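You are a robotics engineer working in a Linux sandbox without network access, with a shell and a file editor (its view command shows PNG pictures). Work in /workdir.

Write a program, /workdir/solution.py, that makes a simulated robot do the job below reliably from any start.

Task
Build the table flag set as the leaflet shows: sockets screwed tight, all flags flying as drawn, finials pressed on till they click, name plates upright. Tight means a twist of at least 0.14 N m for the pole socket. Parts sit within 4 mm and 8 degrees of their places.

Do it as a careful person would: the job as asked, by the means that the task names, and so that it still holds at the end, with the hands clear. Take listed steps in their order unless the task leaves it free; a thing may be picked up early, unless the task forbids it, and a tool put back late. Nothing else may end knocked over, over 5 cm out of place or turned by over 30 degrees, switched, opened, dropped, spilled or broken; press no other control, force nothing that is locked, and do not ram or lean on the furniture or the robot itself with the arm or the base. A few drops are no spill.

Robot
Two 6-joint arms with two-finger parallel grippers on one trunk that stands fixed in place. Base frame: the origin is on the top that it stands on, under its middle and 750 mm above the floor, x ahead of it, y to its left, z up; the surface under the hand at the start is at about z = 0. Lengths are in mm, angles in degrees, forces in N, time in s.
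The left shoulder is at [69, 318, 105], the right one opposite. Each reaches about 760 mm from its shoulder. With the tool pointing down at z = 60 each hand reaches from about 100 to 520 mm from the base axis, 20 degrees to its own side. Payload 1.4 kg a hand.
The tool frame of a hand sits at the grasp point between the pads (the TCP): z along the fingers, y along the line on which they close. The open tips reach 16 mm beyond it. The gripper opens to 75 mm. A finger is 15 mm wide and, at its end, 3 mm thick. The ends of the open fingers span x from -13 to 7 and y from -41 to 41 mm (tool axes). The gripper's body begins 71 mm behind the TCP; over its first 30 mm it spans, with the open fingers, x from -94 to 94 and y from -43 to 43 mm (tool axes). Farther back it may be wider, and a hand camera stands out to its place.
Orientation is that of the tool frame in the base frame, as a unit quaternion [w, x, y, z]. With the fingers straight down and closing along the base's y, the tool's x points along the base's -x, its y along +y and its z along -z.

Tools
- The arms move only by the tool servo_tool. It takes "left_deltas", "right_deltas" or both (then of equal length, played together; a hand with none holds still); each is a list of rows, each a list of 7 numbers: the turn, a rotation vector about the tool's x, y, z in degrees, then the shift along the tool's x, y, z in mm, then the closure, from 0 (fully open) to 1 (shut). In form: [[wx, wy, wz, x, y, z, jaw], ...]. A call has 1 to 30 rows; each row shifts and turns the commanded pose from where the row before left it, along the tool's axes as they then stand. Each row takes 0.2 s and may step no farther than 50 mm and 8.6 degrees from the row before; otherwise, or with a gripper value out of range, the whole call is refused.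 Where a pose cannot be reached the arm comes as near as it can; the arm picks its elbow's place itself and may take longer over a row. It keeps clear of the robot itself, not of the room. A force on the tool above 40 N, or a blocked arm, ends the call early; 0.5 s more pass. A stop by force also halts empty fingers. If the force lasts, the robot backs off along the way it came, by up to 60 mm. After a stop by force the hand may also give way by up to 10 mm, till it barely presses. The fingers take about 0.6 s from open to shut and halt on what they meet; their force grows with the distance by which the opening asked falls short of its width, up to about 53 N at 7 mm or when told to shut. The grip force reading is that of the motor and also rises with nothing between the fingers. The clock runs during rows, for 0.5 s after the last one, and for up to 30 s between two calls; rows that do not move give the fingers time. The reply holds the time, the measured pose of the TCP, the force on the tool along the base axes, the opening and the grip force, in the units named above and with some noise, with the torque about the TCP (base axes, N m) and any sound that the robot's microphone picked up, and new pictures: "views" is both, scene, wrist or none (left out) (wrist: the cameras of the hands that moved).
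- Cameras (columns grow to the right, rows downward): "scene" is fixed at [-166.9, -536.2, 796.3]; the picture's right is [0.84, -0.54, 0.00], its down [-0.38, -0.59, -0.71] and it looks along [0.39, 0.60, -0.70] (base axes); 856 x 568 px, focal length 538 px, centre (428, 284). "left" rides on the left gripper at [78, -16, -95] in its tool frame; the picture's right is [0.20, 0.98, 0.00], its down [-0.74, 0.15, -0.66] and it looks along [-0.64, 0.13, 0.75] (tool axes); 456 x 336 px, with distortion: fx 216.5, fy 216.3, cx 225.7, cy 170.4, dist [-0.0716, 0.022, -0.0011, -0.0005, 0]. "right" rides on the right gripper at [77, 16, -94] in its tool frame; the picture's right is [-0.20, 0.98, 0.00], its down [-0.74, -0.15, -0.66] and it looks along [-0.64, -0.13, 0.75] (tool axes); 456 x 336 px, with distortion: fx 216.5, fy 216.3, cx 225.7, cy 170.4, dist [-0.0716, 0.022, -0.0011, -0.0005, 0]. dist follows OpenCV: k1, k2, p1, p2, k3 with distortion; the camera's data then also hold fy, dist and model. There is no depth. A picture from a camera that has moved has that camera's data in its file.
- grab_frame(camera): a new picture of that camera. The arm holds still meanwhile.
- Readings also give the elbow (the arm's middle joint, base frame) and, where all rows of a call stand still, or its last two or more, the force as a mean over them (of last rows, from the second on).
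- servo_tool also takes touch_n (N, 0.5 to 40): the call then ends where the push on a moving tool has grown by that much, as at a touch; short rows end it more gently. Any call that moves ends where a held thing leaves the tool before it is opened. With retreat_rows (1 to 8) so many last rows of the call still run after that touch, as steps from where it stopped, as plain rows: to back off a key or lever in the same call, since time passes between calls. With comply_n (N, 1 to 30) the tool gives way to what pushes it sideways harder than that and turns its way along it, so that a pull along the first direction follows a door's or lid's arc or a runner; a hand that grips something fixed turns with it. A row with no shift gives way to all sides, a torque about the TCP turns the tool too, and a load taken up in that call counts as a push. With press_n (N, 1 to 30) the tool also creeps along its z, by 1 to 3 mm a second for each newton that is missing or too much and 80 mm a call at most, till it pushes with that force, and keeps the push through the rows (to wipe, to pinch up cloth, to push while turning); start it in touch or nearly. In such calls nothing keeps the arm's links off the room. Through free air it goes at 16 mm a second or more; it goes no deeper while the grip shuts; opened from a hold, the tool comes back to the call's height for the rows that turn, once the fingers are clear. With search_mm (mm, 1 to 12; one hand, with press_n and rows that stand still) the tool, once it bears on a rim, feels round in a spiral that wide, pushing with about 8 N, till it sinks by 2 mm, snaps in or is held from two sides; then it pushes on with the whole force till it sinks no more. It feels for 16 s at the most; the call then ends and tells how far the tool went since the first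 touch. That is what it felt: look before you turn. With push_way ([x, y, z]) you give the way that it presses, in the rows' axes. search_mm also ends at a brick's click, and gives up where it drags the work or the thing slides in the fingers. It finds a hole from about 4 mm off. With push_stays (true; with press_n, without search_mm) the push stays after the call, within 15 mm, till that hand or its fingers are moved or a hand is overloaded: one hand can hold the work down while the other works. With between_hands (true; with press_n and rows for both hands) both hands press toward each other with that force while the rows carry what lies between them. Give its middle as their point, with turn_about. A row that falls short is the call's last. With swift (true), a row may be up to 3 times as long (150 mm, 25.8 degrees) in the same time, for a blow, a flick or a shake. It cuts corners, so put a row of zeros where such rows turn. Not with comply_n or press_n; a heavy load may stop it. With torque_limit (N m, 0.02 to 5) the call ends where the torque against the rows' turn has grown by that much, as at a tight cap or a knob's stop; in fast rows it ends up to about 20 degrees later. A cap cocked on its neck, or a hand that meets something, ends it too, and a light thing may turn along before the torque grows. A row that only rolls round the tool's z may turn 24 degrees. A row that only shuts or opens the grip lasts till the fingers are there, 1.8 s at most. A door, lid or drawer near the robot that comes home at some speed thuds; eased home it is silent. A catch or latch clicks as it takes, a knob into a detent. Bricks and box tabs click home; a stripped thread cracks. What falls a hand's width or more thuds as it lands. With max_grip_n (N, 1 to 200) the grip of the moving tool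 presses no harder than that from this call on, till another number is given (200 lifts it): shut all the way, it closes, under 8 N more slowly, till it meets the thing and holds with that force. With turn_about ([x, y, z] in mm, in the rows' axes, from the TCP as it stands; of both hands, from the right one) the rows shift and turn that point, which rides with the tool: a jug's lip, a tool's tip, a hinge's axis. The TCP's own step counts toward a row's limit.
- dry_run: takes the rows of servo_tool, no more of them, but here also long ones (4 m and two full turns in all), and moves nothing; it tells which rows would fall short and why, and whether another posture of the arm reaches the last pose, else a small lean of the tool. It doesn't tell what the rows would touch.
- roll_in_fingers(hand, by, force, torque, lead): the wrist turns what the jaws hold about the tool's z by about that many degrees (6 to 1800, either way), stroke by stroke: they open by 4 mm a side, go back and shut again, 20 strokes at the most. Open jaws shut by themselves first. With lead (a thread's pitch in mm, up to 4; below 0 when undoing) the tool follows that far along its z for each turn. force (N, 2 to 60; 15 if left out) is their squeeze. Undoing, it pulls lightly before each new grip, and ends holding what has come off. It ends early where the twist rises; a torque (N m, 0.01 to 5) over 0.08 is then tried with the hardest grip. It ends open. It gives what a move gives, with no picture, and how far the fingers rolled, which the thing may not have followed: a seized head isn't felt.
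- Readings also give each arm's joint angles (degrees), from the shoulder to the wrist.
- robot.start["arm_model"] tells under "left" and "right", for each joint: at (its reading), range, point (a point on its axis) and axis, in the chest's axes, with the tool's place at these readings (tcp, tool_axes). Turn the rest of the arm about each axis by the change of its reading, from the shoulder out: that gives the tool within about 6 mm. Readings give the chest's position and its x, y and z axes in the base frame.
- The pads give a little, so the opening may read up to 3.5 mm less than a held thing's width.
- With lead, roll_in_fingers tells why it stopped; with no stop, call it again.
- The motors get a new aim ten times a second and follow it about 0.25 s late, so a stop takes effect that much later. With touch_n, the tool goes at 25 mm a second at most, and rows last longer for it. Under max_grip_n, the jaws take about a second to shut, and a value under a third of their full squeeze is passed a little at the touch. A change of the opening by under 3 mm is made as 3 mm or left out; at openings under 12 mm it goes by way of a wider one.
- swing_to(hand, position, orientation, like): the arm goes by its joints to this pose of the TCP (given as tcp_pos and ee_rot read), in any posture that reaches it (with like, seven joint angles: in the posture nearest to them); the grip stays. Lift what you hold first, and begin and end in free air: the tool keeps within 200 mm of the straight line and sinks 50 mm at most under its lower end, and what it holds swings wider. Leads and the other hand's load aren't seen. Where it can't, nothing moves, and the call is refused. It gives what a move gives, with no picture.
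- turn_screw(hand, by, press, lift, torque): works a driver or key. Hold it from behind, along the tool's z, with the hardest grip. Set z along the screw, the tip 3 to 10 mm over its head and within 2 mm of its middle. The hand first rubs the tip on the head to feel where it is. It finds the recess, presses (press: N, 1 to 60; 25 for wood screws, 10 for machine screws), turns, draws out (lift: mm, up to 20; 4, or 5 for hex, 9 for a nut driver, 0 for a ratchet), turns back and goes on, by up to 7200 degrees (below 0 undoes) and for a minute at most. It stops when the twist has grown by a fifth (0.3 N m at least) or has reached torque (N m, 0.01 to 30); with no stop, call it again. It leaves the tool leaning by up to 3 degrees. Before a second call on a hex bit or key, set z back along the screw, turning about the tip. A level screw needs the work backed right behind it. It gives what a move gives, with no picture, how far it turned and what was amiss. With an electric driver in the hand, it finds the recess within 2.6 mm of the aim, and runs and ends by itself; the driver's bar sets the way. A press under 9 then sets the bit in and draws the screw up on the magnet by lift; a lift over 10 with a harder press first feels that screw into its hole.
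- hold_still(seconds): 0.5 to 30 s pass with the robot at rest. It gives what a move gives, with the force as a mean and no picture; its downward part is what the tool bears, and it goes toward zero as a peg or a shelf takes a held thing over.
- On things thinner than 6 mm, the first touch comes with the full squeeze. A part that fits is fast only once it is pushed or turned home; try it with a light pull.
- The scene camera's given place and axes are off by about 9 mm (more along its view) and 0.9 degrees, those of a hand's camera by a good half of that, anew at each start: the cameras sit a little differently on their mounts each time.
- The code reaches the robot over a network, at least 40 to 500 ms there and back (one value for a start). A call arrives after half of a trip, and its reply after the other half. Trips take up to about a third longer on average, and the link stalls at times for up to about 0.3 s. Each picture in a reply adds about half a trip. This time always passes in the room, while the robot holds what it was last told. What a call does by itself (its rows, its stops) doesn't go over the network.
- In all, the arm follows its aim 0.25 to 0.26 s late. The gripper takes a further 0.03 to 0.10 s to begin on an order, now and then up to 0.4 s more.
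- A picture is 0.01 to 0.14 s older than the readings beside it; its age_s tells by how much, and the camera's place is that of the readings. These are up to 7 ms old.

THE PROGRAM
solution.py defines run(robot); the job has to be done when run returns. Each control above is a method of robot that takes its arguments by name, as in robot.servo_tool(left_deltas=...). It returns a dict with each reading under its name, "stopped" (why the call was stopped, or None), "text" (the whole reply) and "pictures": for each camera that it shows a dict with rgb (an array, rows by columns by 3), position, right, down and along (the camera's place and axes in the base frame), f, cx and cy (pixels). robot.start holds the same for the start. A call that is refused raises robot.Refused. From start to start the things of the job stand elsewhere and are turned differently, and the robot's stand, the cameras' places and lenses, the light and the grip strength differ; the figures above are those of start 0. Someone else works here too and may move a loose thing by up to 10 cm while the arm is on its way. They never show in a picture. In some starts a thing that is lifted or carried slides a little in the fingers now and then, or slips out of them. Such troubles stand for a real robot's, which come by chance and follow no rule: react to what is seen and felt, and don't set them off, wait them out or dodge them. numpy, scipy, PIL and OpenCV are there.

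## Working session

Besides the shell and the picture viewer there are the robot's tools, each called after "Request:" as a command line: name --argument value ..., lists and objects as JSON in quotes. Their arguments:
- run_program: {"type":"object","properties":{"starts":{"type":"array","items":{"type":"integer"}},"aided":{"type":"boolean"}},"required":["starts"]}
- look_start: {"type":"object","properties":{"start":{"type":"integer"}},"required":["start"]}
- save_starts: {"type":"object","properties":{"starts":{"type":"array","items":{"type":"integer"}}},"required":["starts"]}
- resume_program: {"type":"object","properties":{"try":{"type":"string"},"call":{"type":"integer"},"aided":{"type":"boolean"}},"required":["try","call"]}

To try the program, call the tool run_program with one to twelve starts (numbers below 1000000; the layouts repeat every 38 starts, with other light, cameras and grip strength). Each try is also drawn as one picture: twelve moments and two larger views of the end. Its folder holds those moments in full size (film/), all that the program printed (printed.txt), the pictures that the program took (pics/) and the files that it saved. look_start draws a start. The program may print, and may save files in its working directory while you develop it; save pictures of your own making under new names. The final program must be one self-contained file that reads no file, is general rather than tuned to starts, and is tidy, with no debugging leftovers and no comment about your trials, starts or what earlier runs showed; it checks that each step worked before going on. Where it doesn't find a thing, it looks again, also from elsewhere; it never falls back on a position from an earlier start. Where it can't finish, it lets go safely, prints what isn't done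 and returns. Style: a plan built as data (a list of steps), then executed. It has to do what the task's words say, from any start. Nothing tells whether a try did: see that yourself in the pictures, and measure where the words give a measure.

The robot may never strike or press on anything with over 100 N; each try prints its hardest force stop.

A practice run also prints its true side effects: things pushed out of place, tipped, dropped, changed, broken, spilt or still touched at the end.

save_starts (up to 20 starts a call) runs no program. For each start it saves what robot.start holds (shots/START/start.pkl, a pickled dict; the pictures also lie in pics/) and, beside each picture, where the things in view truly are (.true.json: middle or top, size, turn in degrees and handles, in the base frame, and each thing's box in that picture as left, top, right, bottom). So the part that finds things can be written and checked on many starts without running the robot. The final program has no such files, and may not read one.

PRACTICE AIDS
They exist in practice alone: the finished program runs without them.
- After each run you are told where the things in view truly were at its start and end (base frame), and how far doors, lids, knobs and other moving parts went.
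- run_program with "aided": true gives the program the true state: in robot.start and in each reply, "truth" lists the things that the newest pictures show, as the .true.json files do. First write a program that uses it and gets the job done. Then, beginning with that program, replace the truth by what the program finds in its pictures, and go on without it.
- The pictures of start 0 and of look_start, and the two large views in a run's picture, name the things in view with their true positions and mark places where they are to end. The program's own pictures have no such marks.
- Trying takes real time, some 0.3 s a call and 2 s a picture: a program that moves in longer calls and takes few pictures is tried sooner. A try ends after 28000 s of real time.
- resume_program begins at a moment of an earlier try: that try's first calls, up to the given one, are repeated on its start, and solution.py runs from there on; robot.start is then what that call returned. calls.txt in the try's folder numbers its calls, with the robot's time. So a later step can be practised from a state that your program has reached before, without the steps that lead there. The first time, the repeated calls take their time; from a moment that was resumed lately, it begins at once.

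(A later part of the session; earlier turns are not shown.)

```bash
cd /workdir && cat src/n_sockets.py src/o_poles.py src/p_flags.py dev.py x2.py ck.py vv.py
```

```text
# ---------------------------------------------------------------- sockets

ROUND = np.arange(0, 360, 15)
SOCKET_GRIPS = Grips(SOCKET, 17.3, 31, 25, lambda x, height, tilt, depth: ((height - 28) / 6) ** 2 + (tilt / 60) ** 2 + ((depth - 6) / 7) ** 2,
                     [0], (22, 26, 30, 34), ROUND, np.arange(-135, 136, 7.5), (2, 6, 9.5, 12.5))
SOCKET_END_GRIPS = Grips(SOCKET, 38, 50, 25, lambda x, height, tilt, depth: 2 + ((depth - 6) / 7) ** 2,
                         [0], [0], (0, 180), np.arange(-180, 180, 7.5), (2, 6, 9.5), shift(z=19) @ turn(X, 90))
SOCKET_RESTS = ((SOCKET.rests[0], (0, 8, -8, 15, -15, 22, -22, 28, -28)), (SOCKET.rests[1], (0, -11, 10, -22, 20)))
SOCKET_SEATED = 22.0
STROKE_STEP = 7.5


def socket_errand(cell, socket, stud):
    def move(arm, grips, grasps, costs):
        fit = (lean(grasps) > 115) & (grips is SOCKET_GRIPS)
        return cheapest_move(cell, arm, socket, grips, grasps[fit], costs[fit], all_round(seat(cell, stud, SOCKET_SEATED)), 0, LIFT)

    return Errand(socket, (SOCKET_GRIPS, SOCKET_END_GRIPS), LIFT, move, SOCKET_RESTS)


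def place_socket(cell, k):
    socket = cell.loose(SOCKET)[0]
    move = fetch(cell, socket_errand(cell, socket, STUDS[k]))
    move.goal = seat(cell, STUDS[k], SOCKET_SEATED) @ turn(Z, heading(inverse(cell.base.pose) @ move.goal))
    insert(cell, move, cell.base, STUD_TOP + 3.3 - SOCKET_SEATED, (1.4, 1.4), 7)
    push(move.arm, socket.pose[:3, 3], -4 * UP)
    print("    pushed to", (inverse(seat(cell, STUDS[k], 0)) @ socket.pose)[:3, 3])
    let_go(move.arm)
    socket.pose, cell.mounted[SOCKET, k] = seat(cell, STUDS[k], SOCKET_SEATED + 2), socket
    withdraw(move.arm, 30)


def best_stroke(cell, socket):
    """The arm, and the tool's poses in the socket's frame, for a long clockwise stroke with the tool near upright."""
    choices = []
    for arm, tilt in itertools.product(cell.arms, (0, 12, -12, 25, -25, 40, 55)):
        grasps = turn(Z, np.arange(720, 0, -STROKE_STEP)) @ shift(z=27) @ turn(Y, 180 - tilt) @ shift(2.5, 0, -6)
        tools = socket.pose @ grasps
        costs = reach_costs(arm, tools, 10)
        near = np.isfinite(costs)
        costs[near] += room_costs(cell.space(arm, work_hand(arm, SOCKET_GRIPS), [socket]), tools[near], 10)
        for rows, first in itertools.product(range(5, 28, 2), range(len(grasps) // 2)):
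            choices.append((60 / rows + abs(tilt) / 12 + 0.6 * costs[first:first + rows].mean(), arm, grasps[first:first + rows]))
    cost, arm, grasps = min(choices, key=lambda choice: choice[0])
    if not np.isfinite(cost):
        raise Trouble("no hand gets round the socket")
    return arm, grasps


def screw_socket(cell, k):
    """Turns the socket stroke by stroke till it seats, and then on with the hardest grip till the twist is well above what is asked."""
    socket = cell.mounted[SOCKET, k]
    arm, grasps = best_stroke(cell, socket)
    print("    stroke", arm.name, len(grasps), 180 - lean(grasps[0]))
    arm.grips, seated, turned = SOCKET_GRIPS, False, 0

    def round_socket(angles):
        return arm.postures(socket.pose @ turn(Z, -np.asarray(angles)) @ grasps[0])

    cell.go(arm, arm.postures(socket.pose @ grasps[0] @ shift(z=-30)), SOCKET_GRIPS.opening)
    sight(cell, cell.base, [arm.look()], socket.pose[:3, 3])
    arm.glide(socket.pose @ grasps[0], 8)
    for count in itertools.count(1):
        arm.settle(round_socket(0))
        arm.set_opening(0, max_grip_n=200 if seated else 20)
        if not gripping(arm) or turned > 7 * 360:
            raise Trouble("the socket doesn't screw onto its stud")
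        aims, arm.way = arm.aims_for(round_socket(np.arange(2, 41, 2) if seated else STROKE_STEP * np.arange(1, len(grasps))))
        stop = arm.drive(aims, torque_limit=0.24 if seated else 0.15)
        stroke = wrap(-heading(inverse(socket.pose) @ arm.tool @ inverse(grasps[0])) - 120) + 120
        print(f"    turned {stroke:.0f} stop {bool(stop)} w {arm.width:.1f}", arm.reply[arm.name + "_wrist_torque"], (inverse(socket.pose) @ arm.tool @ inverse(grasps[0]))[:3, 3])
        arm.set_opening(SOCKET_GRIPS.opening)
        if stop and seated and stroke < 16:
            break
        seated, turned = bool(stop), turned + max(stroke, 30)
        arm.follow(round_socket(np.linspace(stroke, 0, int(abs(stroke) / 8) + 2)[1:]))
        if count % 3 == 0:
            sight(cell, cell.base, [arm.look()], socket.pose[:3, 3])
    socket.pose = seat(cell, STUDS[k], SOCKET_SEATED)
    withdraw(arm, 30)


# ---------------------------------------------------------------- poles

POLE_GRIPS = Grips(POLE, 7.7, 24, 30, lambda x, height, tilt, depth: ((height - 60) / 45) ** 2 + ((abs(tilt) - 55) / 40) ** 2 + ((depth - 5) / 7) ** 2,
                   [0], (48, 56, 64, 100, 120, 140), ROUND, np.arange(-130, 131, 10), (2, 6, 10))
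POLE_SEATED = 36.0
COLLAR_TOP, POLE_TOP = POLE_SEATED + 83, POLE_SEATED + 158


def pole_errand(cell, pole, stud):
    def move(arm, grips, grasps, costs):
        return cheapest_move(cell, arm, pole, grips, grasps, costs, all_round(seat(cell, stud, POLE_SEATED)), 0, 40)

    return Errand(pole, (POLE_GRIPS,), 40, move)


def place_pole(cell, k):
    pole = cell.loose(POLE)[0]
    move = fetch(cell, pole_errand(cell, pole, STUDS[k]))
    arm = move.arm
    insert(cell, move, cell.base, SOCKET_SEATED + 38 - POLE_SEATED, (1.3, 1.3), 10)
    lower(arm, POLE_SEATED, 4)
    let_go(arm)
    pole.pose, cell.mounted[POLE, k] = seat(cell, STUDS[k], POLE_SEATED), pole
    withdraw(arm)


# ---------------------------------------------------------------- flags

def both_ways(angles):
    return np.outer((1, -1), angles).ravel()


def bite(tilt, depth):
    """How far a fingertip reaches past the middle of a rod that crosses the pad at that depth."""
    return (TIP - depth) * np.abs(np.sin(np.radians(tilt))) + 5.7 * np.abs(np.cos(np.radians(tilt)))


SLEEVE_GRIPS = Grips(FLAGS[0], 14.6, 28, 20, lambda x, height, tilt, depth: ((height - 30) / 20) ** 2 + ((abs(tilt) - 65) / 50) ** 2 + ((depth - 6) / 7) ** 2,
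                     [0], (22, 36, 48), ROUND, both_ways(range(30, 151, 10)), (4, 9), rolls=True)
PINCH_GRIPS = Grips(FLAGS[0], 14.6, 22, 20, lambda x, height, tilt, depth: 8 / np.maximum(bite(tilt, depth), 0.1) + ((height - 30) / 20) ** 2 + ((abs(tilt) - 90) / 16) ** 2,
                    [0], (18, 30, 42), both_ways([*range(52, 73, 4), *range(108, 129, 4)]), both_ways(range(70, 111, 10)), np.arange(11.5, 16, 0.7), press=2.5, rolls=True)
CLOTH_GRIPS = Grips(FLAGS[0], 1.2, 18, 20, lambda x, height, tilt, depth: 1 + ((x - 30) / 35) ** 2 + ((abs(tilt) - 55) / 60) ** 2,
                    (25, 50, 78), (14, 30, 46), (0, 180), np.arange(-170, 171, 10), (8,))
FLAG_END_GRIPS = Grips(FLAGS[0], 60, 72, 15, lambda x, height, tilt, depth: 2 + ((depth - 8) / 7) ** 2,
                       [0], [0], (0, 180), np.arange(-180, 180, 7.5), (6, 9.5, 12), shift(z=30) @ turn(X, 90))
FLAG_RESTS = tuple((lying(FLAGS[0], roll), (0, -10, 10)) for roll in (90, -90)) if False else ()


def flag_errand(cell, flag, k):
    pole = cell.mounted[POLE, k]
    yaws = wrap(np.arange(0, 360, 10))
    goals = seat(cell, STUDS[k], COLLAR_TOP) @ turn(Z, yaws)
    free = gap_to_things(moved_balls(goals, flag.kind.balls), cell.others(flag, pole)) > 2

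    def move(arm, grips, grasps, costs):
        return None if grips is FLAG_END_GRIPS else cheapest_move(
            cell, arm, flag, grips, grasps, costs, goals[free], (2.5 * (yaws != 0) + np.abs(yaws) / 70)[free], POLE_TOP - COLLAR_TOP + 17)

    return Errand(flag, (SLEEVE_GRIPS, PINCH_GRIPS, CLOTH_GRIPS, FLAG_END_GRIPS), 40, move, FLAG_RESTS)


def hang_flag(cell, k):
    flag, pole = cell.all(FLAGS[k])[0], cell.mounted[POLE, k]
    move = fetch(cell, flag_errand(cell, flag, k))
    arm = move.arm
    print("    flag yaw", heading(inverse(cell.base.pose) @ move.goal), arm.grips.width, arm.grips.opening)
    insert(cell, move, pole, POLE_TOP - COLLAR_TOP, (1.3, 1.3), 10)
    lower(arm, COLLAR_TOP, 5, max_grip_n=4)
    let_go(arm)
    flag.pose, cell.mounted[flag.kind, k] = seat(cell, STUDS[k], COLLAR_TOP) @ turn(Z, heading(inverse(cell.base.pose) @ flag.pose)), flag
    withdraw(arm)
# development helpers, appended to the program in practice runs only
import pickle,time,sys,os,glob,json,io,traceback
np.set_printoptions(precision=2,suppress=True,linewidth=170)
class Logged:
    def __init__(s,robot): s.r=robot; s.start=robot.start; s.Refused=robot.Refused; s.log=[]; s.n=0; s.last=robot.start; s.truth=robot.start.get('truth')
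    def __getattr__(s,name):
        if name.startswith('__'): raise AttributeError(name)
        def f(**k):
            r=getattr(s.r,name)(**k)
            if name!='dry_run': s.n+=1; s.last=r
            if r.get('truth'): s.truth=r['truth']
            s.log.append((name,k,{a:b for a,b in r.items() if a!='pictures'})); return r
        return f
_look=Arm.look
def _logged_look(self):
    v=_look(self); v.call=self.robot.n; v.clock=self.reply['clock']; save_view(v,self); return v
Arm.look=_logged_look
def save_view(v,arm):
    d={k:getattr(v,k) for k in ('side','read','way','width','camera','tool','gains','call','clock')}; d['png']=cv2.imencode('.png',v.rgb)[1]
    d['things']=[(t.kind.name,t.pose.copy(),t is arm.held) for t in CELL[0].things[3:]] if CELL else []; d['truth']=arm.robot.truth
    os.makedirs('views',exist_ok=True); pickle.dump(d,open(f'views/{v.call:04d}.pkl','wb'))
CELL=[]
def _named():
    out={}
    for k,v in globals().items():
        if isinstance(v,type) and v.__module__==Arm.__module__ or isinstance(v,(Kind,Thing,Grips)): out[k]=v
        elif isinstance(v,(tuple,list)) and v and isinstance(v[0],(Kind,Thing,Grips)): out.update({f'{k}{i}':x for i,x in enumerate(v)})
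    return out
def checkpoint(cell,index,label,state=None):
    ids={id(v):k for k,v in _named().items()}; ids[id(cell.robot)]='robot'
    class P(pickle.Pickler):
        def persistent_id(s,o): return ids.get(id(o))
    r=cell.robot.last
    for a in cell.arms: a.reply={k:v for k,v in a.reply.items() if k!='pictures'}
    with open(f'ck_{cell.robot.n:04d}.pkl','wb') as f:
        pickle.dump((r['clock'],list(r['left_joint angles'])+list(r['right_joint angles']),cell.robot.n,index,label),f); P(f).dump((cell,state))
    print(f'== ck {cell.robot.n} clock {r["clock"]:.0f} cpu {time.process_time():.0f} next {index} {label}')
def restore(robot):
    r=robot.start; me=np.array(list(r['left_joint angles'])+list(r['right_joint angles'])); best=None
    for fn in sorted(glob.glob('/workdir/runs/*/ck_*.pkl')):
        try: c,q,n,i,l=pickle.load(open(fn,'rb'))
        except Exception: continue
        d=abs(c-r['clock'])*.2+np.abs(me-q).max()
        if best is None or d<=best[0]: best=(d,fn)
    named=_named(); named['robot']=robot
    class U(pickle.Unpickler):
        def persistent_load(s,k): return named[k]
    with open(best[1],'rb') as f:
        c,q,n,i,l=pickle.load(f); cell,state=U(f).load()
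    robot.n=n; print('resumed',best,i,l)
    for a in cell.arms: a.take_readings(r)
    cell.busy=None
    for t in cell.things: t.pose=twist(untwist(t.pose))
    return cell,i,state
def begin(robot):
    robot=Logged(robot)
    cell,i,state=restore(robot) if robot.start['clock']>5 else (Cell(robot),0,None)
    CELL.append(cell); return cell,i,state
def finish(cell):
    pickle.dump(dict(calls=cell.robot.log),open('log.pkl','wb')); print('end clock',cell.robot.last['clock'],'cpu',round(time.process_time()),'calls',cell.robot.n)
def truths(cell,*names):
    T=cell.robot.truth or []
    if not isinstance(T,list): T=sum([v if isinstance(v,list) else v['things'] for v in T.values()],[])
    out=[]
    for t in T:
        if any(n in t['name'] for n in names) and 'yaw' in t:
            s=(t['name'],t['centre'],t['yaw'],t['tilt'])
            if s not in out: out.append(s)
    return out
def state_line(arm,tag=''):
    r=arm.reply; n=arm.name
    print(tag,'part',arm.held.pose[:3,3] if arm.held else arm.tool[:3,3],'lag',arm.aim-arm.read,'F',r[n+'_wrist_force'],'T',r[n+'_wrist_torque'],'w',arm.width,[l for l in r['text'].split('\n') if not l.startswith(('left','right','chest','clock'))])
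def raw(arm,rows,**k):
    jaw=float(np.clip(1-arm.opening/OPENING,0,1))
    arm.take_readings(arm.robot.servo_tool(**{arm.name+'_deltas':[[*map(float,r),jaw] for r in rows]},**k))
def read_way(arm,way):
    """true direction -> direction in the rows' axes"""
    t=links(arm.stated_root,arm.build.read_joints(arm.solve(np.array([arm.tool,nudge(arm.tool,np.r_[way*2,0,0,0])])),0))[:,6]
    return unit((inverse(t[0])@t[1])[:3,3])
STEPS=[(take_stock,)]+[(f,k) for k in range(3) for f in (place_socket,screw_socket)]+[(place_pole,k) for k in range(3)]+[(hang_flag,k) for k in (2,1,0)]
def run(robot):
    cell,i,state=begin(robot)
    try:
        for i in range(i,len(STEPS)):
            f,*a=STEPS[i]; print('##',f.__name__,a); f(cell,*a); checkpoint(cell,i+1,f.__name__)
            print(truths(cell,'table flag','office'))
    except Exception: traceback.print_exc(file=sys.stdout)
    finish(cell)
# offline access to a checkpoint: cell=ckpt(run,call)
import build; build.build(('dev.py',),'D.py')
from D import *
import D
def ckpt(run,call):
    named=D._named(); named['robot']=None
    class U(pickle.Unpickler):
        def persistent_load(s,k): return named[k]
    with open(f'/workdir/runs/{run}/ck_{call:04d}.pkl','rb') as f:
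        pickle.load(f); return U(f).load()[0]
# vv.py run kind half cols [calls...] : crops round the held thing (or the one of that kind nearest the picture's middle), with the believed outline
import sys,glob
from lg import *
from mont import mont
KINDS={k.name:k for k in [BASE,POLE_BOARD,FLAG_BOARD,SOCKET,FINIAL,POLE,TRAY,LEAFLET,*FLAGS,*PLATES]}
def vload(run,call):
    d=pickle.load(open(f'/workdir/runs/{run}/views/{call:04d}.pkl','rb')); v=unpack(d); v.things=[Thing(KINDS[n],p) for n,p,h in d['things']]; v.held=next((t for t,x in zip(v.things,d['things']) if x[2]),None); return v
def calls(run): return sorted(int(f[-8:-4]) for f in glob.glob(f'/workdir/runs/{run}/views/*.pkl'))
def shot(v,p,half,n=250,things=(),label=''):
    l=carry(inverse(v.camera),[p])[0]; c=to_pixels(l); h=half*FOCAL/max(l[2],60); s=n/(2*h); M=np.array([[-s,0,(c[0]+h)*s],[0,-s,(c[1]+h)*s]])
    im=cv2.warpAffine(np.clip(v.rgb*v.gains*1.15,0,255).astype(np.uint8)[...,::-1],M,(n,n),flags=cv2.INTER_CUBIC)
    for t in things:
        for u in trace(t.kind.solids,t.pose,v,()).pixels@M[:,:2].T+M[:,2]: cv2.circle(im,(int(u[0]*8),int(u[1]*8)),5,(0,255,0),-1,cv2.LINE_AA,3)
    cv2.putText(im,label,(3,12),0,.45,(255,255,0),1); return im
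if __name__=='__main__':
    run,kind,half,cols=sys.argv[1],sys.argv[2],float(sys.argv[3]),int(sys.argv[4]); cs=[int(c) for c in sys.argv[5:]] or calls(run); ims=[]
    if len(cs)==2 and cs[1]<0: cs=[c for c in calls(run) if cs[0]<=c<=-cs[1]]
    for c in cs:
        v=vload(run,c); ts=[t for t in v.things if kind in t.kind.name]
        t=v.held if v.held in ts else min(ts,key=lambda t:length(v.pixels([t.middle()])[0]-CENTRE)+length(t.middle()-v.camera[:3,3]))
        ims.append(shot(v,t.middle(),half,1000//cols,[t],f'{c}{"H" if t is v.held else ""}'))
    cv2.imwrite('/workdir/v/a.png',mont(ims,cols))
```

```bash
cd /workdir && ls; ls runs v | head -120; cat truth.py; python - <<'E'
import json
d=json.load(open('shots/1/pics/000_scene.true.json')) if __import__('os').path.exists('shots/1/pics/000_scene.true.json') else None
print(json.dumps(d)[:5000] if d else __import__('os').listdir('shots/1'))
E
```

```text
D.py
S.py
__pycache__
al.py
ba.py
build.py
cal0.py
ck.py
dev.py
dv.py
fit.py
kin.py
lg.py
mont.py
old
pics
runs
sfm.py
shapefit.py
shots
show.py
solution.py
src
start0
t10.py
t11.py
t12.py
t13.py
t14.py
t15.py
t16.py
t17.py
t18.py
t19.py
t20.py
t21.py
t22.py
t23.py
t24.py
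t3.py
t4.py
t5.py
t6.py
t7.py
t8.py
t9.py
t_finger.py
t_finger2.py
t_post.py
truth.py
v
vv.py
x1.py
x2.py
xlib.py
runs:
003_start0
004_start0
004_start16
005_start0
006_start0
007_start0
008_start0
009_start0
010_start1
010_start3
011_start12
011_start18
011_start25
011_start34
011_start36
011_start7
012_start1
012_start18
013_start1
014_start1
015_start1
016_start1
017_start1
018_start1
019_start1
020_start1
021_start1
022_start1
023_start1
024_start1
025_start1

v:
B_010_start1.pkl
B_010_start3.pkl
B_011_start12.pkl
B_011_start18.pkl
B_011_start25.pkl
B_011_start34.pkl
B_011_start36.pkl
B_011_start7.pkl
a.png
b.png
base.pkl
boards.pkl
c.png
cal_004_start0.pkl
cal_004_start16.pkl
fing.pkl
flags.pkl
found.pkl
found0.pkl
found1.pkl
free_004_start0.pkl
free_004_start16.pkl
items.pkl
mask_left.png
mask_right.png
med_004_start0_left.png
med_004_start0_right.png
med_004_start16_left.png
med_004_start16_right.png
o0.txt
o1.txt
sc0.png
sc12.png
sc16.png
sc20.png
sc23.png
sc24.png
sc28.png
sc32.png
sc36.png
sc4.png
sc8.png
tr_004_start0.pkl
tr_004_start16.pkl
import json,glob
def things(s):
    out=[]
    for c in ('scene','left','right'):
        for t in json.load(open(f'/workdir/shots/{s}/pics/000_{c}.true.json'))['things']:
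            if not any(u['name']==t['name'] and u['centre']==t['centre'] for u in out): out.append(t)
    return out
{"time_s": 0.0, "things": [{"name": "flag set base", "centre": [275.0, 12.0, 17.0], "size": [330.0, 90.0, 33.0], "yaw": -11.0, "tilt": 0, "foot_top_z": [0.0, 33.0], "box": [315, 268, 457, 349]}, {"name": "flag pole", "centre": [288.0, 365.0, 87.0], "size": [14.0, 14.0, 158.0], "yaw": -90.0, "tilt": 0, "foot_top_z": [8.0, 166.0], "box": [316, 130, 326, 190]}, {"name": "chinese table flag", "centre": [410.0, -263.0, 12.0], "size": [98.0, 15.0, 60.0], "yaw": -45.0, "tilt": 90, "foot_top_z": [1.0, 24.0], "box": [554, 347, 616, 390]}, {"name": "flag pole", "centre": [348.0, 365.0, 87.0], "size": [14.0, 14.0, 158.0], "yaw": -90.0, "tilt": 0, "foot_top_z": [8.0, 166.0], "box": [345, 128, 353, 181]}, {"name": "office flag", "centre": [252.0, -185.0, 9.0], "size": [98.0, 15.0, 60.0], "yaw": -121.0, "tilt": 91, "foot_top_z": [0.0, 18.0], "box": [466, 357, 494, 407]}, {"name": "flag pole", "centre": [408.0, 365.0, 87.0], "size": [14.0, 14.0, 158.0], "yaw": -90.0, "tilt": 0, "foot_top_z": [8.0, 166.0], "box": [372, 146, 378, 171]}, {"name": "german table flag", "centre": [348.0, -252.0, 37.0], "size": [98.0, 15.0, 60.0], "yaw": -90.0, "tilt": 1, "foot_top_z": [6.0, 68.0], "box": [527, 337, 575, 404]}, {"name": "china name plate", "centre": [348.0, -385.0, 25.0], "size": [90.0, 4.0, 34.0], "yaw": 0.0, "tilt": 0, "foot_top_z": [8.0, 42.0], "box": [585, 413, 636, 454]}, {"name": "germany name plate", "centre": [348.0, -350.0, 25.0], "size": [90.0, 4.0, 34.0], "yaw": 0.0, "tilt": 0, "foot_top_z": [8.0, 42.0], "box": [568, 397, 619, 437]}, {"name": "pole socket", "centre": [362.0, 282.0, 20.0], "size": [28.0, 28.0, 38.0], "yaw": 97.0, "tilt": 101, "foot_top_z": [0.0, 41.0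], "box": [368, 195, 389, 210]}, {"name": "finial", "centre": [307.0, 431.0, 8.0], "size": [17.0, 17.0, 28.0], "yaw": -62.0, "tilt": 106, "foot_top_z": [-6.0, 22.0], "box": [312, 177, 326, 186]}, {"name": "pole socket", "centre": [457.0, 192.0, 16.0], "size": [28.0, 28.0, 38.0], "yaw": -7.0, "tilt": 84, "foot_top_z": [0.0, 32.0], "box": [433, 205, 456, 219]}, {"name": "finial", "centre": [385.0, 207.0, 16.0], "size": [17.0, 17.0, 28.0], "yaw": -125.0, "tilt": 86, "foot_top_z": [5.0, 28.0], "box": [402, 217, 417, 226]}, {"name": "pole socket", "centre": [447.0, 260.0, 22.0], "size": [28.0, 28.0, 38.0], "yaw": 57.0, "tilt": 90, "foot_top_z": [4.0, 39.0], "box": [411, 188, 430, 202]}, {"name": "finial", "centre": [232.0, 227.0, 8.0], "size": [17.0, 17.0, 28.0], "yaw": 34.0, "tilt": 87, "foot_top_z": [-2.0, 19.0], "box": [326, 241, 342, 251]}, {"name": "pole board", "centre": [348.0, 295.0, 18.0], "size": [220.0, 200.0, 36.0], "yaw": -90.0, "tilt": 0, "foot_top_z": [0.0, 36.0], "box": [299, 167, 442, 258]}]}
```

View /workdir/start0/pics/000_scene.png

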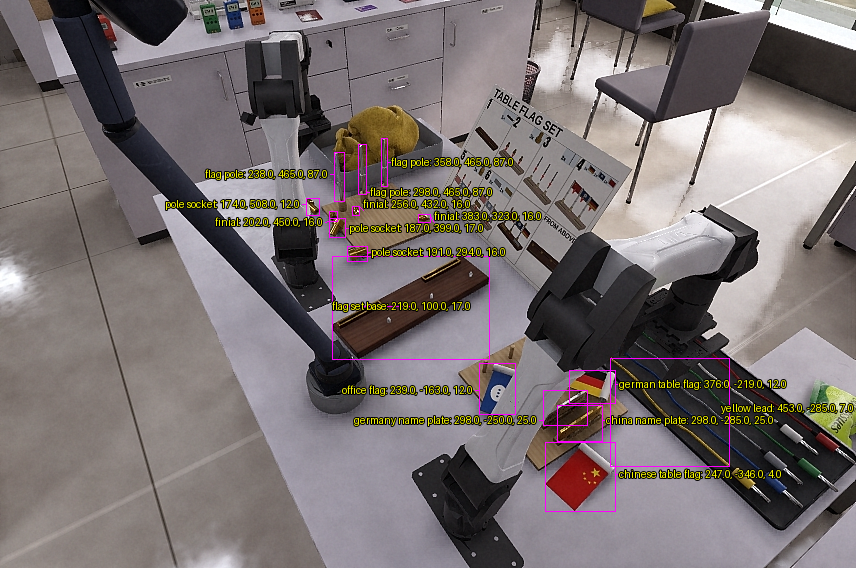

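```bash
cd /workdir && python - <<'E'
from truth import things
import collections
c=collections.Counter()
for s in range(38):
    T=things(s); row=[]
    for t in T:
        n=t['name']
        if 'plate' in n and (t['tilt']>2 or abs(t['centre'][2]-25)>2): row.append((n,t['centre'],t['tilt']))
        if n=='flag pole' and (t['tilt']>3 or abs(t['centre'][2]-87)>2): row.append((n,t['centre'],t['tilt']))
    b=[t for t in T if 'base' in t['name']][0]
    print(s,'base',b['centre'][:2],b['yaw'],'| flags',[(t['name'][:2],int(t['centre'][2]),t['tilt']) for t in T if n and ('table flag' in t['name'] or 'office flag' in t['name'])],'| fin',[t['tilt'] for t in T if t['name']=='finial'],row)
E
```

```text
0 base [219.0, 100.0] -174.0 | flags [('ch', 4, 90), ('of', 12, 90), ('ge', 12, 90)] | fin [86, 86, 86] []
1 base [275.0, 12.0] -11.0 | flags [('ch', 12, 90), ('of', 9, 91), ('ge', 37, 1)] | fin [106, 86, 87] []
2 base [268.0, -5.0] -62.0 | flags [('ch', 8, 90), ('of', 9, 91), ('ge', 12, 89)] | fin [86, 83, 86] []
3 base [250.0, -97.0] -167.0 | flags [('ch', 37, 1), ('of', 8, 90), ('ge', 12, 90)] | fin [86, 86, 85] []
4 base [318.0, -200.0] -90.0 | flags [('ch', 13, 89), ('of', 12, 90), ('ge', 37, 1)] | fin [106, 86, 86] []
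5 base [269.0, 95.0] 176.0 | flags [('ch', 12, 90), ('of', 37, 1), ('ge', 6, 92)] | fin [86, 86, 106] []
6 base [285.0, 109.0] -2.0 | flags [('ch', 9, 90), ('of', 37, 1), ('ge', 37, 1)] | fin [85, 86, 86] []
7 base [281.0, -149.0] 178.0 | flags [('ch', 8, 91), ('of', 4, 90), ('ge', 37, 1)] | fin [82, 106, 86] []
8 base [277.0, -59.0] 177.0 | flags [('ch', 37, 2), ('of', 4, 90), ('ge', 37, 1)] | fin [86, 86, 85] []
9 base [249.0, -44.0] -164.0 | flags [('ch', 37, 1), ('of', 9, 89), ('ge', 37, 1)] | fin [86, 86, 106] []
10 base [268.0, -21.0] -28.0 | flags [('ch', 12, 90), ('of', 12, 90), ('ge', 37, 1)] | fin [86, 86, 86] []
11 base [259.0, -106.0] 175.0 | flags [('ch', 12, 90), ('of', 37, 1), ('ge', 4, 90)] | fin [0, 86, 86] []
12 base [314.0, -47.0] 1.0 | flags [('ch', 13, 90), ('of', 8, 98), ('ge', 12, 90)] | fin [83, 86, 106] []
13 base [267.0, 0.0] -111.0 | flags [('ch', 8, 90), ('of', 37, 1), ('ge', 37, 1)] | fin [86, 86, 106] []
14 base [280.0, -13.0] 139.0 | flags [('ch', 12, 90), ('of', 37, 1), ('ge', 13, 90)] | fin [86, 86, 86] []
15 base [323.0, 47.0] -90.0 | flags [('ch', 37, 2), ('of', 9, 91), ('ge', 37, 1)] | fin [86, 86, 106] []
16 base [273.0, 97.0] -91.0 | flags [('ch', 37, 2), ('of', 12, 90), ('ge', 8, 89)] | fin [87, 106, 84] []
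17 base [295.0, 50.0] -179.0 | flags [('ch', 37, 2), ('of', 13, 98), ('ge', 37, 1)] | fin [86, 106, 106] []
18 base [318.0, 9.0] -168.0 | flags [('ch', 13, 88), ('of', 16, 90), ('ge', 37, 1)] | fin [86, 84, 86] []
19 base [241.0, 30.0] 178.0 | flags [('ch', 13, 89), ('of', 9, 91), ('ge', 13, 90)] | fin [106, 86, 106] []
20 base [319.0, 53.0] 149.0 | flags [('ch', 12, 90), ('of', 8, 90), ('ge', 12, 90)] | fin [106, 87, 86] []
21 base [298.0, 22.0] -40.0 | flags [('ch', 14, 97), ('of', 12, 90), ('ge', 37, 1)] | fin [86, 86, 115] []
22 base [275.0, 2.0] -136.0 | flags [('ch', 16, 90), ('of', 37, 1), ('ge', 14, 90)] | fin [81, 86, 106] []
23 base [348.0, -198.0] 82.0 | flags [('ch', 37, 1), ('of', 37, 1), ('ge', 9, 90)] | fin [86, 86, 86] []
24 base [259.0, 138.0] 11.0 | flags [('ch', 4, 90), ('of', 37, 1), ('ge', 12, 90)] | fin [106, 86, 86] []
25 base [250.0, 120.0] -155.0 | flags [('ch', 37, 2), ('of', 29, 1), ('ge', 12, 90)] | fin [86, 86, 85] []
26 base [299.0, 36.0] -175.0 | flags [('ch', 9, 90), ('of', 12, 90), ('ge', 37, 1)] | fin [86, 106, 86] []
27 base [321.0, 54.0] -164.0 | flags [('ch', 8, 90), ('of', 12, 90), ('ge', 37, 1)] | fin [86, 83, 86] []
28 base [318.0, 0.0] -90.0 | flags [('ch', 10, 85), ('of', 37, 1), ('ge', 37, 1)] | fin [86, 86, 86] []
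29 base [295.0, -56.0] -148.0 | flags [('ch', 12, 90), ('of', 12, 90), ('ge', 37, 1)] | fin [106, 106, 86] []
30 base [290.0, 116.0] 1.0 | flags [('ch', 37, 1), ('of', 37, 1), ('ge', 13, 90)] | fin [87, 86, 85] []
31 base [318.0, 0.0] -90.0 | flags [('ch', 10, 98), ('of', 9, 91), ('ge', 37, 1)] | fin [86, 86, 106] []
32 base [278.0, 0.0] -18.0 | flags [('ch', 13, 90), ('of', 4, 90), ('ge', 37, 1)] | fin [86, 106, 106] []
33 base [282.0, 36.0] 15.0 | flags [('ch', 12, 90), ('of', 12, 90), ('ge', 9, 90)] | fin [86, 86, 122] []
34 base [316.0, 24.0] 12.0 | flags [('ch', 37, 2), ('of', 34, 7), ('ge', 37, 1)] | fin [86, 86, 86] []
35 base [274.0, 27.0] 28.0 | flags [('ch', 9, 90), ('of', 12, 90), ('ge', 37, 1)] | fin [86, 86, 107] []
36 base [259.0, 25.0] -10.0 | flags [('ch', 16, 89), ('of', 15, 90), ('ge', 16, 90)] | fin [86, 86, 106] []
37 base [318.0, 0.0] -90.0 | flags [('ch', 4, 90), ('of', 37, 1), ('ge', 37, 1)] | fin [106, 106, 86] []
```

```bash
cd /workdir && python - <<'E'
import re
p='src/l_handling.py'; s=open(p).read()
old=s[s.index("    start, prior = frame @ before, frame @ inverse(arm.taken)\n"):s.index("    if best.support < 0.75:")]
new='''    starts = [frame @ before]
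    if rolls:
        starts += likely_turns(kind, starts[0], views, np.arange(-60, 61, 3))
    prior = frame @ inverse(arm.taken)
    fits = [fitted(start, prior @ turn(Z, rolls * heading(inverse(prior) @ start))) for start in starts]
    best = max(fits, key=lambda fit: fit.support * ramp(fit.count, 0, fits[0].count + 1) + 0.03 * (fit is fits[0]))
    start = best.pose
'''
s=s.replace(old,new)
s=s.replace('''def fit_grasp(arm, views):''','''def likely_turns(kind, start, views, angles):
    """The two turns of a pose about its own z, well apart, that go best with the colours in the views."""
    poses = start @ turn(Z, angles)
    scores = agreement(kind, poses, views)
    return [poses[scores.argmax()], poses[np.where(np.abs(wrap(angles - angles[scores.argmax()])) > 14, scores, -9).argmax()]]


def fit_grasp(arm, views):''')
open(p,'w').write(s)

p='src/p_flags.py'; s=open(p).read()
s=s.replace('''FLAG_RESTS = tuple((lying(FLAGS[0], roll), (0, -10, 10)) for roll in (90, -90)) if False else ()
''','''FLAG_RESTS = tuple((lying, (0, -10, 10)) for lying in FLAGS[0].rests[1:])
CLOTH_TOP = COLLAR_TOP + 58
''')
old=s[s.index("def flag_errand"):s.index("    def move(arm, grips")]
new='''def free_swing(cell, flag, k):
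    """The angles from the base's x, to either side, at which a flag can hang on its pole and still be swung home."""
    angles = np.arange(0, 360, 10)
    balls = moved_balls(seat(cell, STUDS[k], COLLAR_TOP) @ turn(Z, angles), flag.kind.balls)
    free = gap_to_things(balls, cell.others(flag, cell.mounted[POLE, k])) > 2
    return np.r_[0, angles[1:][np.cumprod(free[1:]) > 0], -angles[1:][np.cumprod(free[:0:-1]) > 0]]


def flag_errand(cell, flag, k):
    yaws = np.unique(wrap(free_swing(cell, flag, k)))
    goals = seat(cell, STUDS[k], COLLAR_TOP) @ turn(Z, yaws)

'''
s=s.replace(old,new).replace("goals[free], (2.5 * (yaws != 0) + np.abs(yaws) / 70)[free],","goals, (yaws != 0) + np.abs(yaws) / 70,")
s+='''

def sight_flag(cell, k):
    """Finds how a flag hangs on its pole, and gives its angle from the base's x."""
    flag, pole = cell.mounted[FLAGS[k], k], cell.mounted[POLE, k]
    hung = seat(cell, STUDS[k], COLLAR_TOP) @ turn(Z, heading(inverse(cell.base.pose) @ flag.pose))
    views, others = [], cell.others(flag, pole)
    for count in (2, 1, 1):
        views = look_round(cell, carry(hung, [(35, 0, 40)])[0], 190, count, views, skip=[flag, pole], elevation=50)
        best = max((fit_thing(flag.kind, start, views, others, (1.5, 1.5, 1, 1.2, 1.2, 8), pivot=(0, 0, 0))
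                    for start in [hung] + likely_turns(flag.kind, hung, views, np.arange(0, 360, 4))), key=lambda seen: seen.score + seen.support)
        print(f"    flag seen {best.score:.2f} {best.support:.2f}", untwist(inverse(seat(cell, STUDS[k], COLLAR_TOP)) @ best.pose))
        if best.support > 0.6:
            break
    if not best.support > 0.4:
        raise Trouble(f"the {flag.kind.name} is not to be seen on its pole")
    flag.pose = best.pose
    return heading(inverse(cell.base.pose) @ flag.pose)


def pushing_poses(axis, postures, radius, angles, way):
    """For each posture of the shut fingers, the tool's poses as their tips touch a cloth that hangs at these angles round an axis."""
    tips = moved_balls(postures, gripper_balls(1, 0)[:2 * len(FINGER_BALLS)])
    sunk = -9 - (tips[..., 2] - tips[..., 3]).min(-1)
    tips[..., 2] += sunk[:, None]
    dipped = np.sqrt(np.maximum(tips[..., 3] ** 2 - np.maximum(tips[..., 2], 0) ** 2, 0))
    cloths = axis @ turn(Z, angles)
    ahead = way * cloths[:, :3, Y]
    reach = np.where(dipped[..., None] > 0, tips[..., :3] @ ahead.T + dipped[..., None], -np.inf).max(1) + 0.6
    middle = np.average(tips[..., :3], 1, np.broadcast_to(dipped[..., None], tips[..., :3].shape)) @ cloths[:, :3, X].T
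    places = cloths[:, :3, 3] + (radius - middle)[..., None] * cloths[:, :3, X] - reach[..., None] * ahead + sunk[:, None, None] * UP
    return pose(postures[:, None, :3, :3], places)


def best_push(cell, k, start, way):
    """An arm and a path of its tool that push the cloth from an angle round to the base's x, or else a good part of the way."""
    flag, axis = cell.mounted[FLAGS[k], k], seat(cell, STUDS[k], CLOTH_TOP)
    axis[:2, 3] = flag.at(0, 0, 30)[:2]
    towards, tilt, roll = grid(np.arange(0, 360, 20), (10, 20, 30, 42, 55), np.arange(0, 360, 30))
    postures, choices = turn(Z, towards) @ turn(Y, 180 - tilt) @ turn(Z, roll), []
    for share, radius, arm in itertools.product((1, 0.5), (72, 55, 38), cell.arms):
        if choices and share < 1:
            break
        ends = start - 12 * way, start * (1 - share)
        tools = pushing_poses(axis, postures, radius, np.linspace(*ends, int(abs(ends[1] - ends[0]) / 25) + 2), way)
        costs = tilt / 25 + (72 - radius) / 12 + reach_costs(arm, tools.reshape(-1, 4, 4), 25).reshape(tools.shape[:2]).max(1)
        hopeful, costs = cheap_first(np.arange(len(tools)), costs, 40)
        space = cell.space(arm, arm.hand(0), [flag])
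        space.things.append(obstacle("sleeve", flag.kind.solids[:1], flag.pose))
        costs += room_costs(space, tools[hopeful].reshape(-1, 4, 4), 25).reshape(len(hopeful), tools.shape[1]).max(1)
        if np.isfinite(costs).any():
            angles = ends[0] + (ends[1] - ends[0]) * np.r_[0, eased(int(abs(ends[1] - ends[0]) / 3) + 3)]
            choices.append((costs.min(), arm, pushing_poses(axis, postures[hopeful[[costs.argmin()]]], radius, angles, way)[0]))
    if not choices:
        raise Trouble(f"no finger gets to the {flag.kind.name}")
    return min(choices, key=lambda choice: choice[0])[1:]


def fly_flag(cell, k):
    """Swings a flag round its pole with a fingertip till it flies along the base."""
    flag = cell.mounted[FLAGS[k], k]
    for _ in range(7):
        angle = sight_flag(cell, k)
        if abs(angle) < 2:
            return
        swing = free_swing(cell, flag, k)
        if not swing.min() - 20 < angle < swing.max() + 20:
            angle -= np.sign(angle) * 360
        arm, tools = best_push(cell, k, angle, -np.sign(angle))
        print("    push", arm.name, angle, 180 - lean(tools[0]), len(tools))
        cell.go(arm, arm.postures(shift(z=25) @ tools[0]), 0)
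        arm.glide(tools[0], 6)
        arm.follow(arm.postures(tools[1:]))
        print("    pushed", offset(arm.tool, tools[-1]))
        arm.glide(shift(*(6 * unit(tools[-2, :3, 3] - tools[-1, :3, 3]) + 2 * UP)) @ arm.tool, 4)
        arm.glide(shift(z=28) @ arm.tool, 8)
        flag.pose = seat(cell, STUDS[k], COLLAR_TOP)
    raise Trouble(f"the {flag.kind.name} doesn't stay along the base")
'''
open(p,'w').write(s)
E
cat > x2.py <<'E'
STEPS=[(take_stock,)]+[(f,k) for k in range(3) for f in (place_socket,screw_socket)]+[(place_pole,k) for k in range(3)]+[(hang_flag,2),(hang_flag,1),(fly_flag,2),(fly_flag,1),(hang_flag,0),(fly_flag,0)]
def run(robot):
    cell,i,state=begin(robot)
    try:
        for i in range(i,len(STEPS)):
            f,*a=STEPS[i]; print('##',f.__name__,a)
            for n in range(2):
                try: f(cell,*a); break
                except Trouble as t: print('TROUBLE',t)
            else: break
            checkpoint(cell,i+1,f.__name__)
            print(truths(cell,'table flag','office','base'))
    except Exception: traceback.print_exc(file=sys.stdout)
    finish(cell)
E
cat > t25.py <<'E'
from ck import *
import time
cell=ckpt('025_start1',479)
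for k in (2,1):
    print(free_swing(cell,cell.mounted[FLAGS[k],k],k))
    for a in (-20,20,100,-170):
        t=time.time()
        try:
            arm,tools=best_push(cell,k,a,-np.sign(a)); print(k,a,arm.name,180-lean(tools[0]),len(tools),(inverse(seat(cell,STUDS[k],0))@tools[[0,-1]])[:,:3,3].ravel(),time.time()-t)
        except Trouble as e: print(k,a,e)
E
python t25.py && python build.py dev.py x2.py
```

```text
[   0   10   20   30   40   50   60   70   80   90  100  110  120  130  140  150  160  170  180  -10  -20  -30  -40  -50  -60  -70  -80  -90 -100 -110]
2 -20 right 30.0 14 [ 51.59 -46.01 182.59  67.02 -10.36 182.59] 0.270721435546875
2 20 left 30.0 14 [ 51.49  45.53 182.59  67.     9.72 182.59] 0.2624785900115967
2 100 left 30.0 41 [-39.97  63.58 182.59  67.     9.72 182.59] 0.5152437686920166
2 -170 right 30.0 36 [-76.46   6.07 184.1   -6.86 -75.45 184.1 ] 0.8933651447296143
[   0   10   20   30   40   50   60   70   80   90  100  110  120  130  140  150  160  170  180  190  200  210  220  230  240  250  260  270  280  290  300  310  320
  330  340  350  -10  -20  -30  -40  -50  -60  -70  -80  -90 -100 -110 -120 -130 -140 -150 -160 -170 -180 -190 -200 -210 -220 -230 -240 -250 -260 -270 -280 -290 -300
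 -310 -320 -330 -340 -350]
1 -20 right 20.0 14 [ 54.29 -45.03 184.25  68.91 -10.95 184.25] 0.30173277854919434
1 20 left 30.0 14 [ 51.49  45.53 182.59  67.     9.72 182.59] 0.2945237159729004
1 100 right 30.0 41 [-35.12  57.94 182.59  72.71   3.35 182.59] 0.5197675228118896
1 -170 right 30.0 64 [-74.72  13.48 183.82  68.74 -12.33 183.82] 0.8311676979064941
```

Request:
resume_program --try "025_start1" --call 479 --aided true

```text
start 1: the program ran to its end; ended at 1944 s after 229 calls; force stops 0; side effects: none; picture: runs/026_start1/film.png
truly, at the start (base frame, mm): flag set base middle [275.0, 12.0, 17.0], turned -11.0 degrees; flag pole middle [288.0, 365.0, 87.0], turned -90.0 degrees; chinese table flag middle [410.0, -263.0, 12.0], turned -45.0 degrees; flag pole middle [348.0, 365.0, 87.0], turned -90.0 degrees; office flag middle [252.0, -185.0, 9.0], turned -121.0 degrees; flag pole middle [408.0, 365.0, 87.0], turned -90.0 degrees; german table flag middle [348.0, -252.0, 37.0], turned -90.0 degrees; china name plate middle [348.0, -385.0, 25.0], turned 0.0 degrees; germany name plate middle [348.0, -350.0, 25.0], turned 0.0 degrees; pole socket middle [362.0, 282.0, 20.0], turned 97.0 degrees; finial middle [307.0, 431.0, 8.0], turned -62.0 degrees; pole socket middle [457.0, 192.0, 16.0], turned -7.0 degrees; finial middle [385.0, 207.0, 16.0], turned -125.0 degrees; pole socket middle [447.0, 260.0, 22.0], turned 57.0 degrees; finial middle [232.0, 227.0, 8.0], turned 34.0 degrees; pole board middle [348.0, 295.0, 18.0], turned -90.0 degrees
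truly, at the end (base frame, mm): flag set base middle [274.0, 11.0, 17.0], turned -10.0 degrees; flag pole middle [147.0, 52.0, 115.0], turned -165.0 degrees; chinese table flag middle [189.0, 45.0, 146.0], turned -8.0 degrees; flag pole middle [251.0, 34.0, 115.0], turned 75.0 degrees; office flag middle [293.0, 26.0, 146.0], turned -10.0 degrees; flag pole middle [354.0, 14.0, 115.0], turned 97.0 degrees; german table flag middle [396.0, 7.0, 146.0], turned -10.0 degrees; china name plate middle [348.0, -385.0, 25.0], turned 0.0 degrees; germany name plate middle [348.0, -350.0, 25.0], turned 0.0 degrees; pole socket middle [248.0, 34.0, 41.0], turned 92.0 degrees; finial middle [307.0, 431.0, 8.0], turned -62.0 degrees; pole socket middle [351.0, 15.0, 41.0], turned 48.0 degrees; pole socket middle [145.0, 53.0, 41.0], turned 28.0 degrees; finial middle [233.0, 227.0, 8.0], turned 38.0 degrees; pole board middle [348.0, 295.0, 18.0], turned -90.0 degrees; yellow t-shirt middle [484.0, 554.0, 50.0], its own corners (two of the hem, then the upper outer ends) [[526.0, 649.0, 6.0], [508.0, 620.0, 6.0], [445.0, 651.0, 34.0], [458.0, 649.0, 8.0]], the middle of its top edge [462.0, 496.0, 84.0], 12% lying open
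flag set base', [274.0, 11.0, 17.0], -10.0, 0), ('chinese table flag', [101.0, 40.0, 146.0], -162.0, 3), ('office flag', [293.0, 26.0, 146.0], -9.0, 3), ('german table flag', [396.0, 6.0, 146.0], -10.0, 4)]
## fly_flag [0]
    flag seen 0.84 0.89 [  -1.89    1.03   -3.86    4.96    0.87 -151.02]
    push right -151.07799499902956 20.0 58
    pushed [ 0.03  0.48 -0.08 -0.07  0.08 -0.25]
    flag seen 0.71 0.86 [ 1.62 -0.47 -3.5   1.22  2.91  2.23]
    push right 2.2662407447648856 20.0 8
    pushed [-0.12  0.67 -1.24 -0.06  0.02 -0.06]
    flag seen 0.84 0.95 [ 1.31 -0.36 -3.79  1.29  3.09  2.2 ]
    push right 2.2338707887940354 20.0 8
    pushed [ 0.36  2.6   0.21  0.36 -0.14 -0.25]
    flag seen 0.83 0.89 [ 1.84 -0.48 -4.    1.5   2.8   2.38]
    push right 2.4181295783958374 20.0 8
    pushed [ 0.58  0.45 -0.41 -0.29 -0.26 -0.08]
    flag seen 0.74 0.87 [ 1.9  -0.56 -3.72  1.26  2.53  2.06]
    push right 2.084446116819021 20.0 8
    pushed [ 1.29 -0.36 -0.94 -0.01  0.04 -0.43]
    flag seen 0.81 0.91 [ 1.79 -0.53 -3.95  1.36  3.05  2.46]
    push right 2.500974371299959 20.0 8
    pushed [-0.47 -0.6  -1.68 -0.42 -0.24 -0.27]
    flag seen 0.76 0.83 [ 1.62 -0.53 -3.66  1.36  3.16  2.16]
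    push right 2.2042813464441933 20.0 8
    pushed [ 0.59  0.79 -0.47 -0.31 -0.24 -0.06]
TROUBLE the Chinese flag doesn't stay along the base
    flag seen 0.84 0.90 [ 1.74 -0.58 -3.68  1.28  2.92  2.34]
    push right 2.373532671070935 20.0 8
    pushed [ 1.13 -1.98 -1.06 -0.26 -0.37 -0.28]
    flag seen 0.82 0.90 [ 1.52 -0.79 -4.    1.08  2.89  2.19]
    push right 2.2181660350333017 20.0 8
    pushed [ 0.59  0.64 -1.27 -0.24 -0.15 -0.3 ]
    flag seen 0.79 0.91 [ 1.25 -0.34 -3.84  1.2   2.89  2.15]
    push right 2.184147435468602 20.0 8
    pushed [ 0.82 -0.1  -0.12 -0.21 -0.44 -0.22]
    flag seen 0.75 0.93 [ 1.44 -0.77 -3.86  1.2   2.68  2.25]
    push right 2.2749443210594613 20.0 8
    pushed [ 1.03 -0.15 -0.34 -0.01 -0.31 -0.29]
    flag seen 0.72 0.82 [ 1.31 -0.77 -3.71  1.    2.88  2.17]
    push right 2.1988144494767625 20.0 8
    pushed [ 1.36 -0.04 -0.52 -0.21 -0.34 -0.31]
    flag seen 0.84 0.87 [ 1.31 -0.5  -3.63  1.34  3.11  2.27]
    push right 2.3067122186498605 20.0 8
    pushed [ 0.77 -0.8  -2.73 -0.34 -0.14 -0.3 ]
    flag seen 0.72 0.85 [ 0.83 -0.46 -3.26  1.52  2.6   2.4 ]
    push right 2.435614687533321 20.0 8
    pushed [-0.95 -1.4  -0.38 -0.28  0.18 -0.12]
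TROUBLE the Chinese flag doesn't stay along the base
end clock 1944.1 cpu 13 calls 708
```

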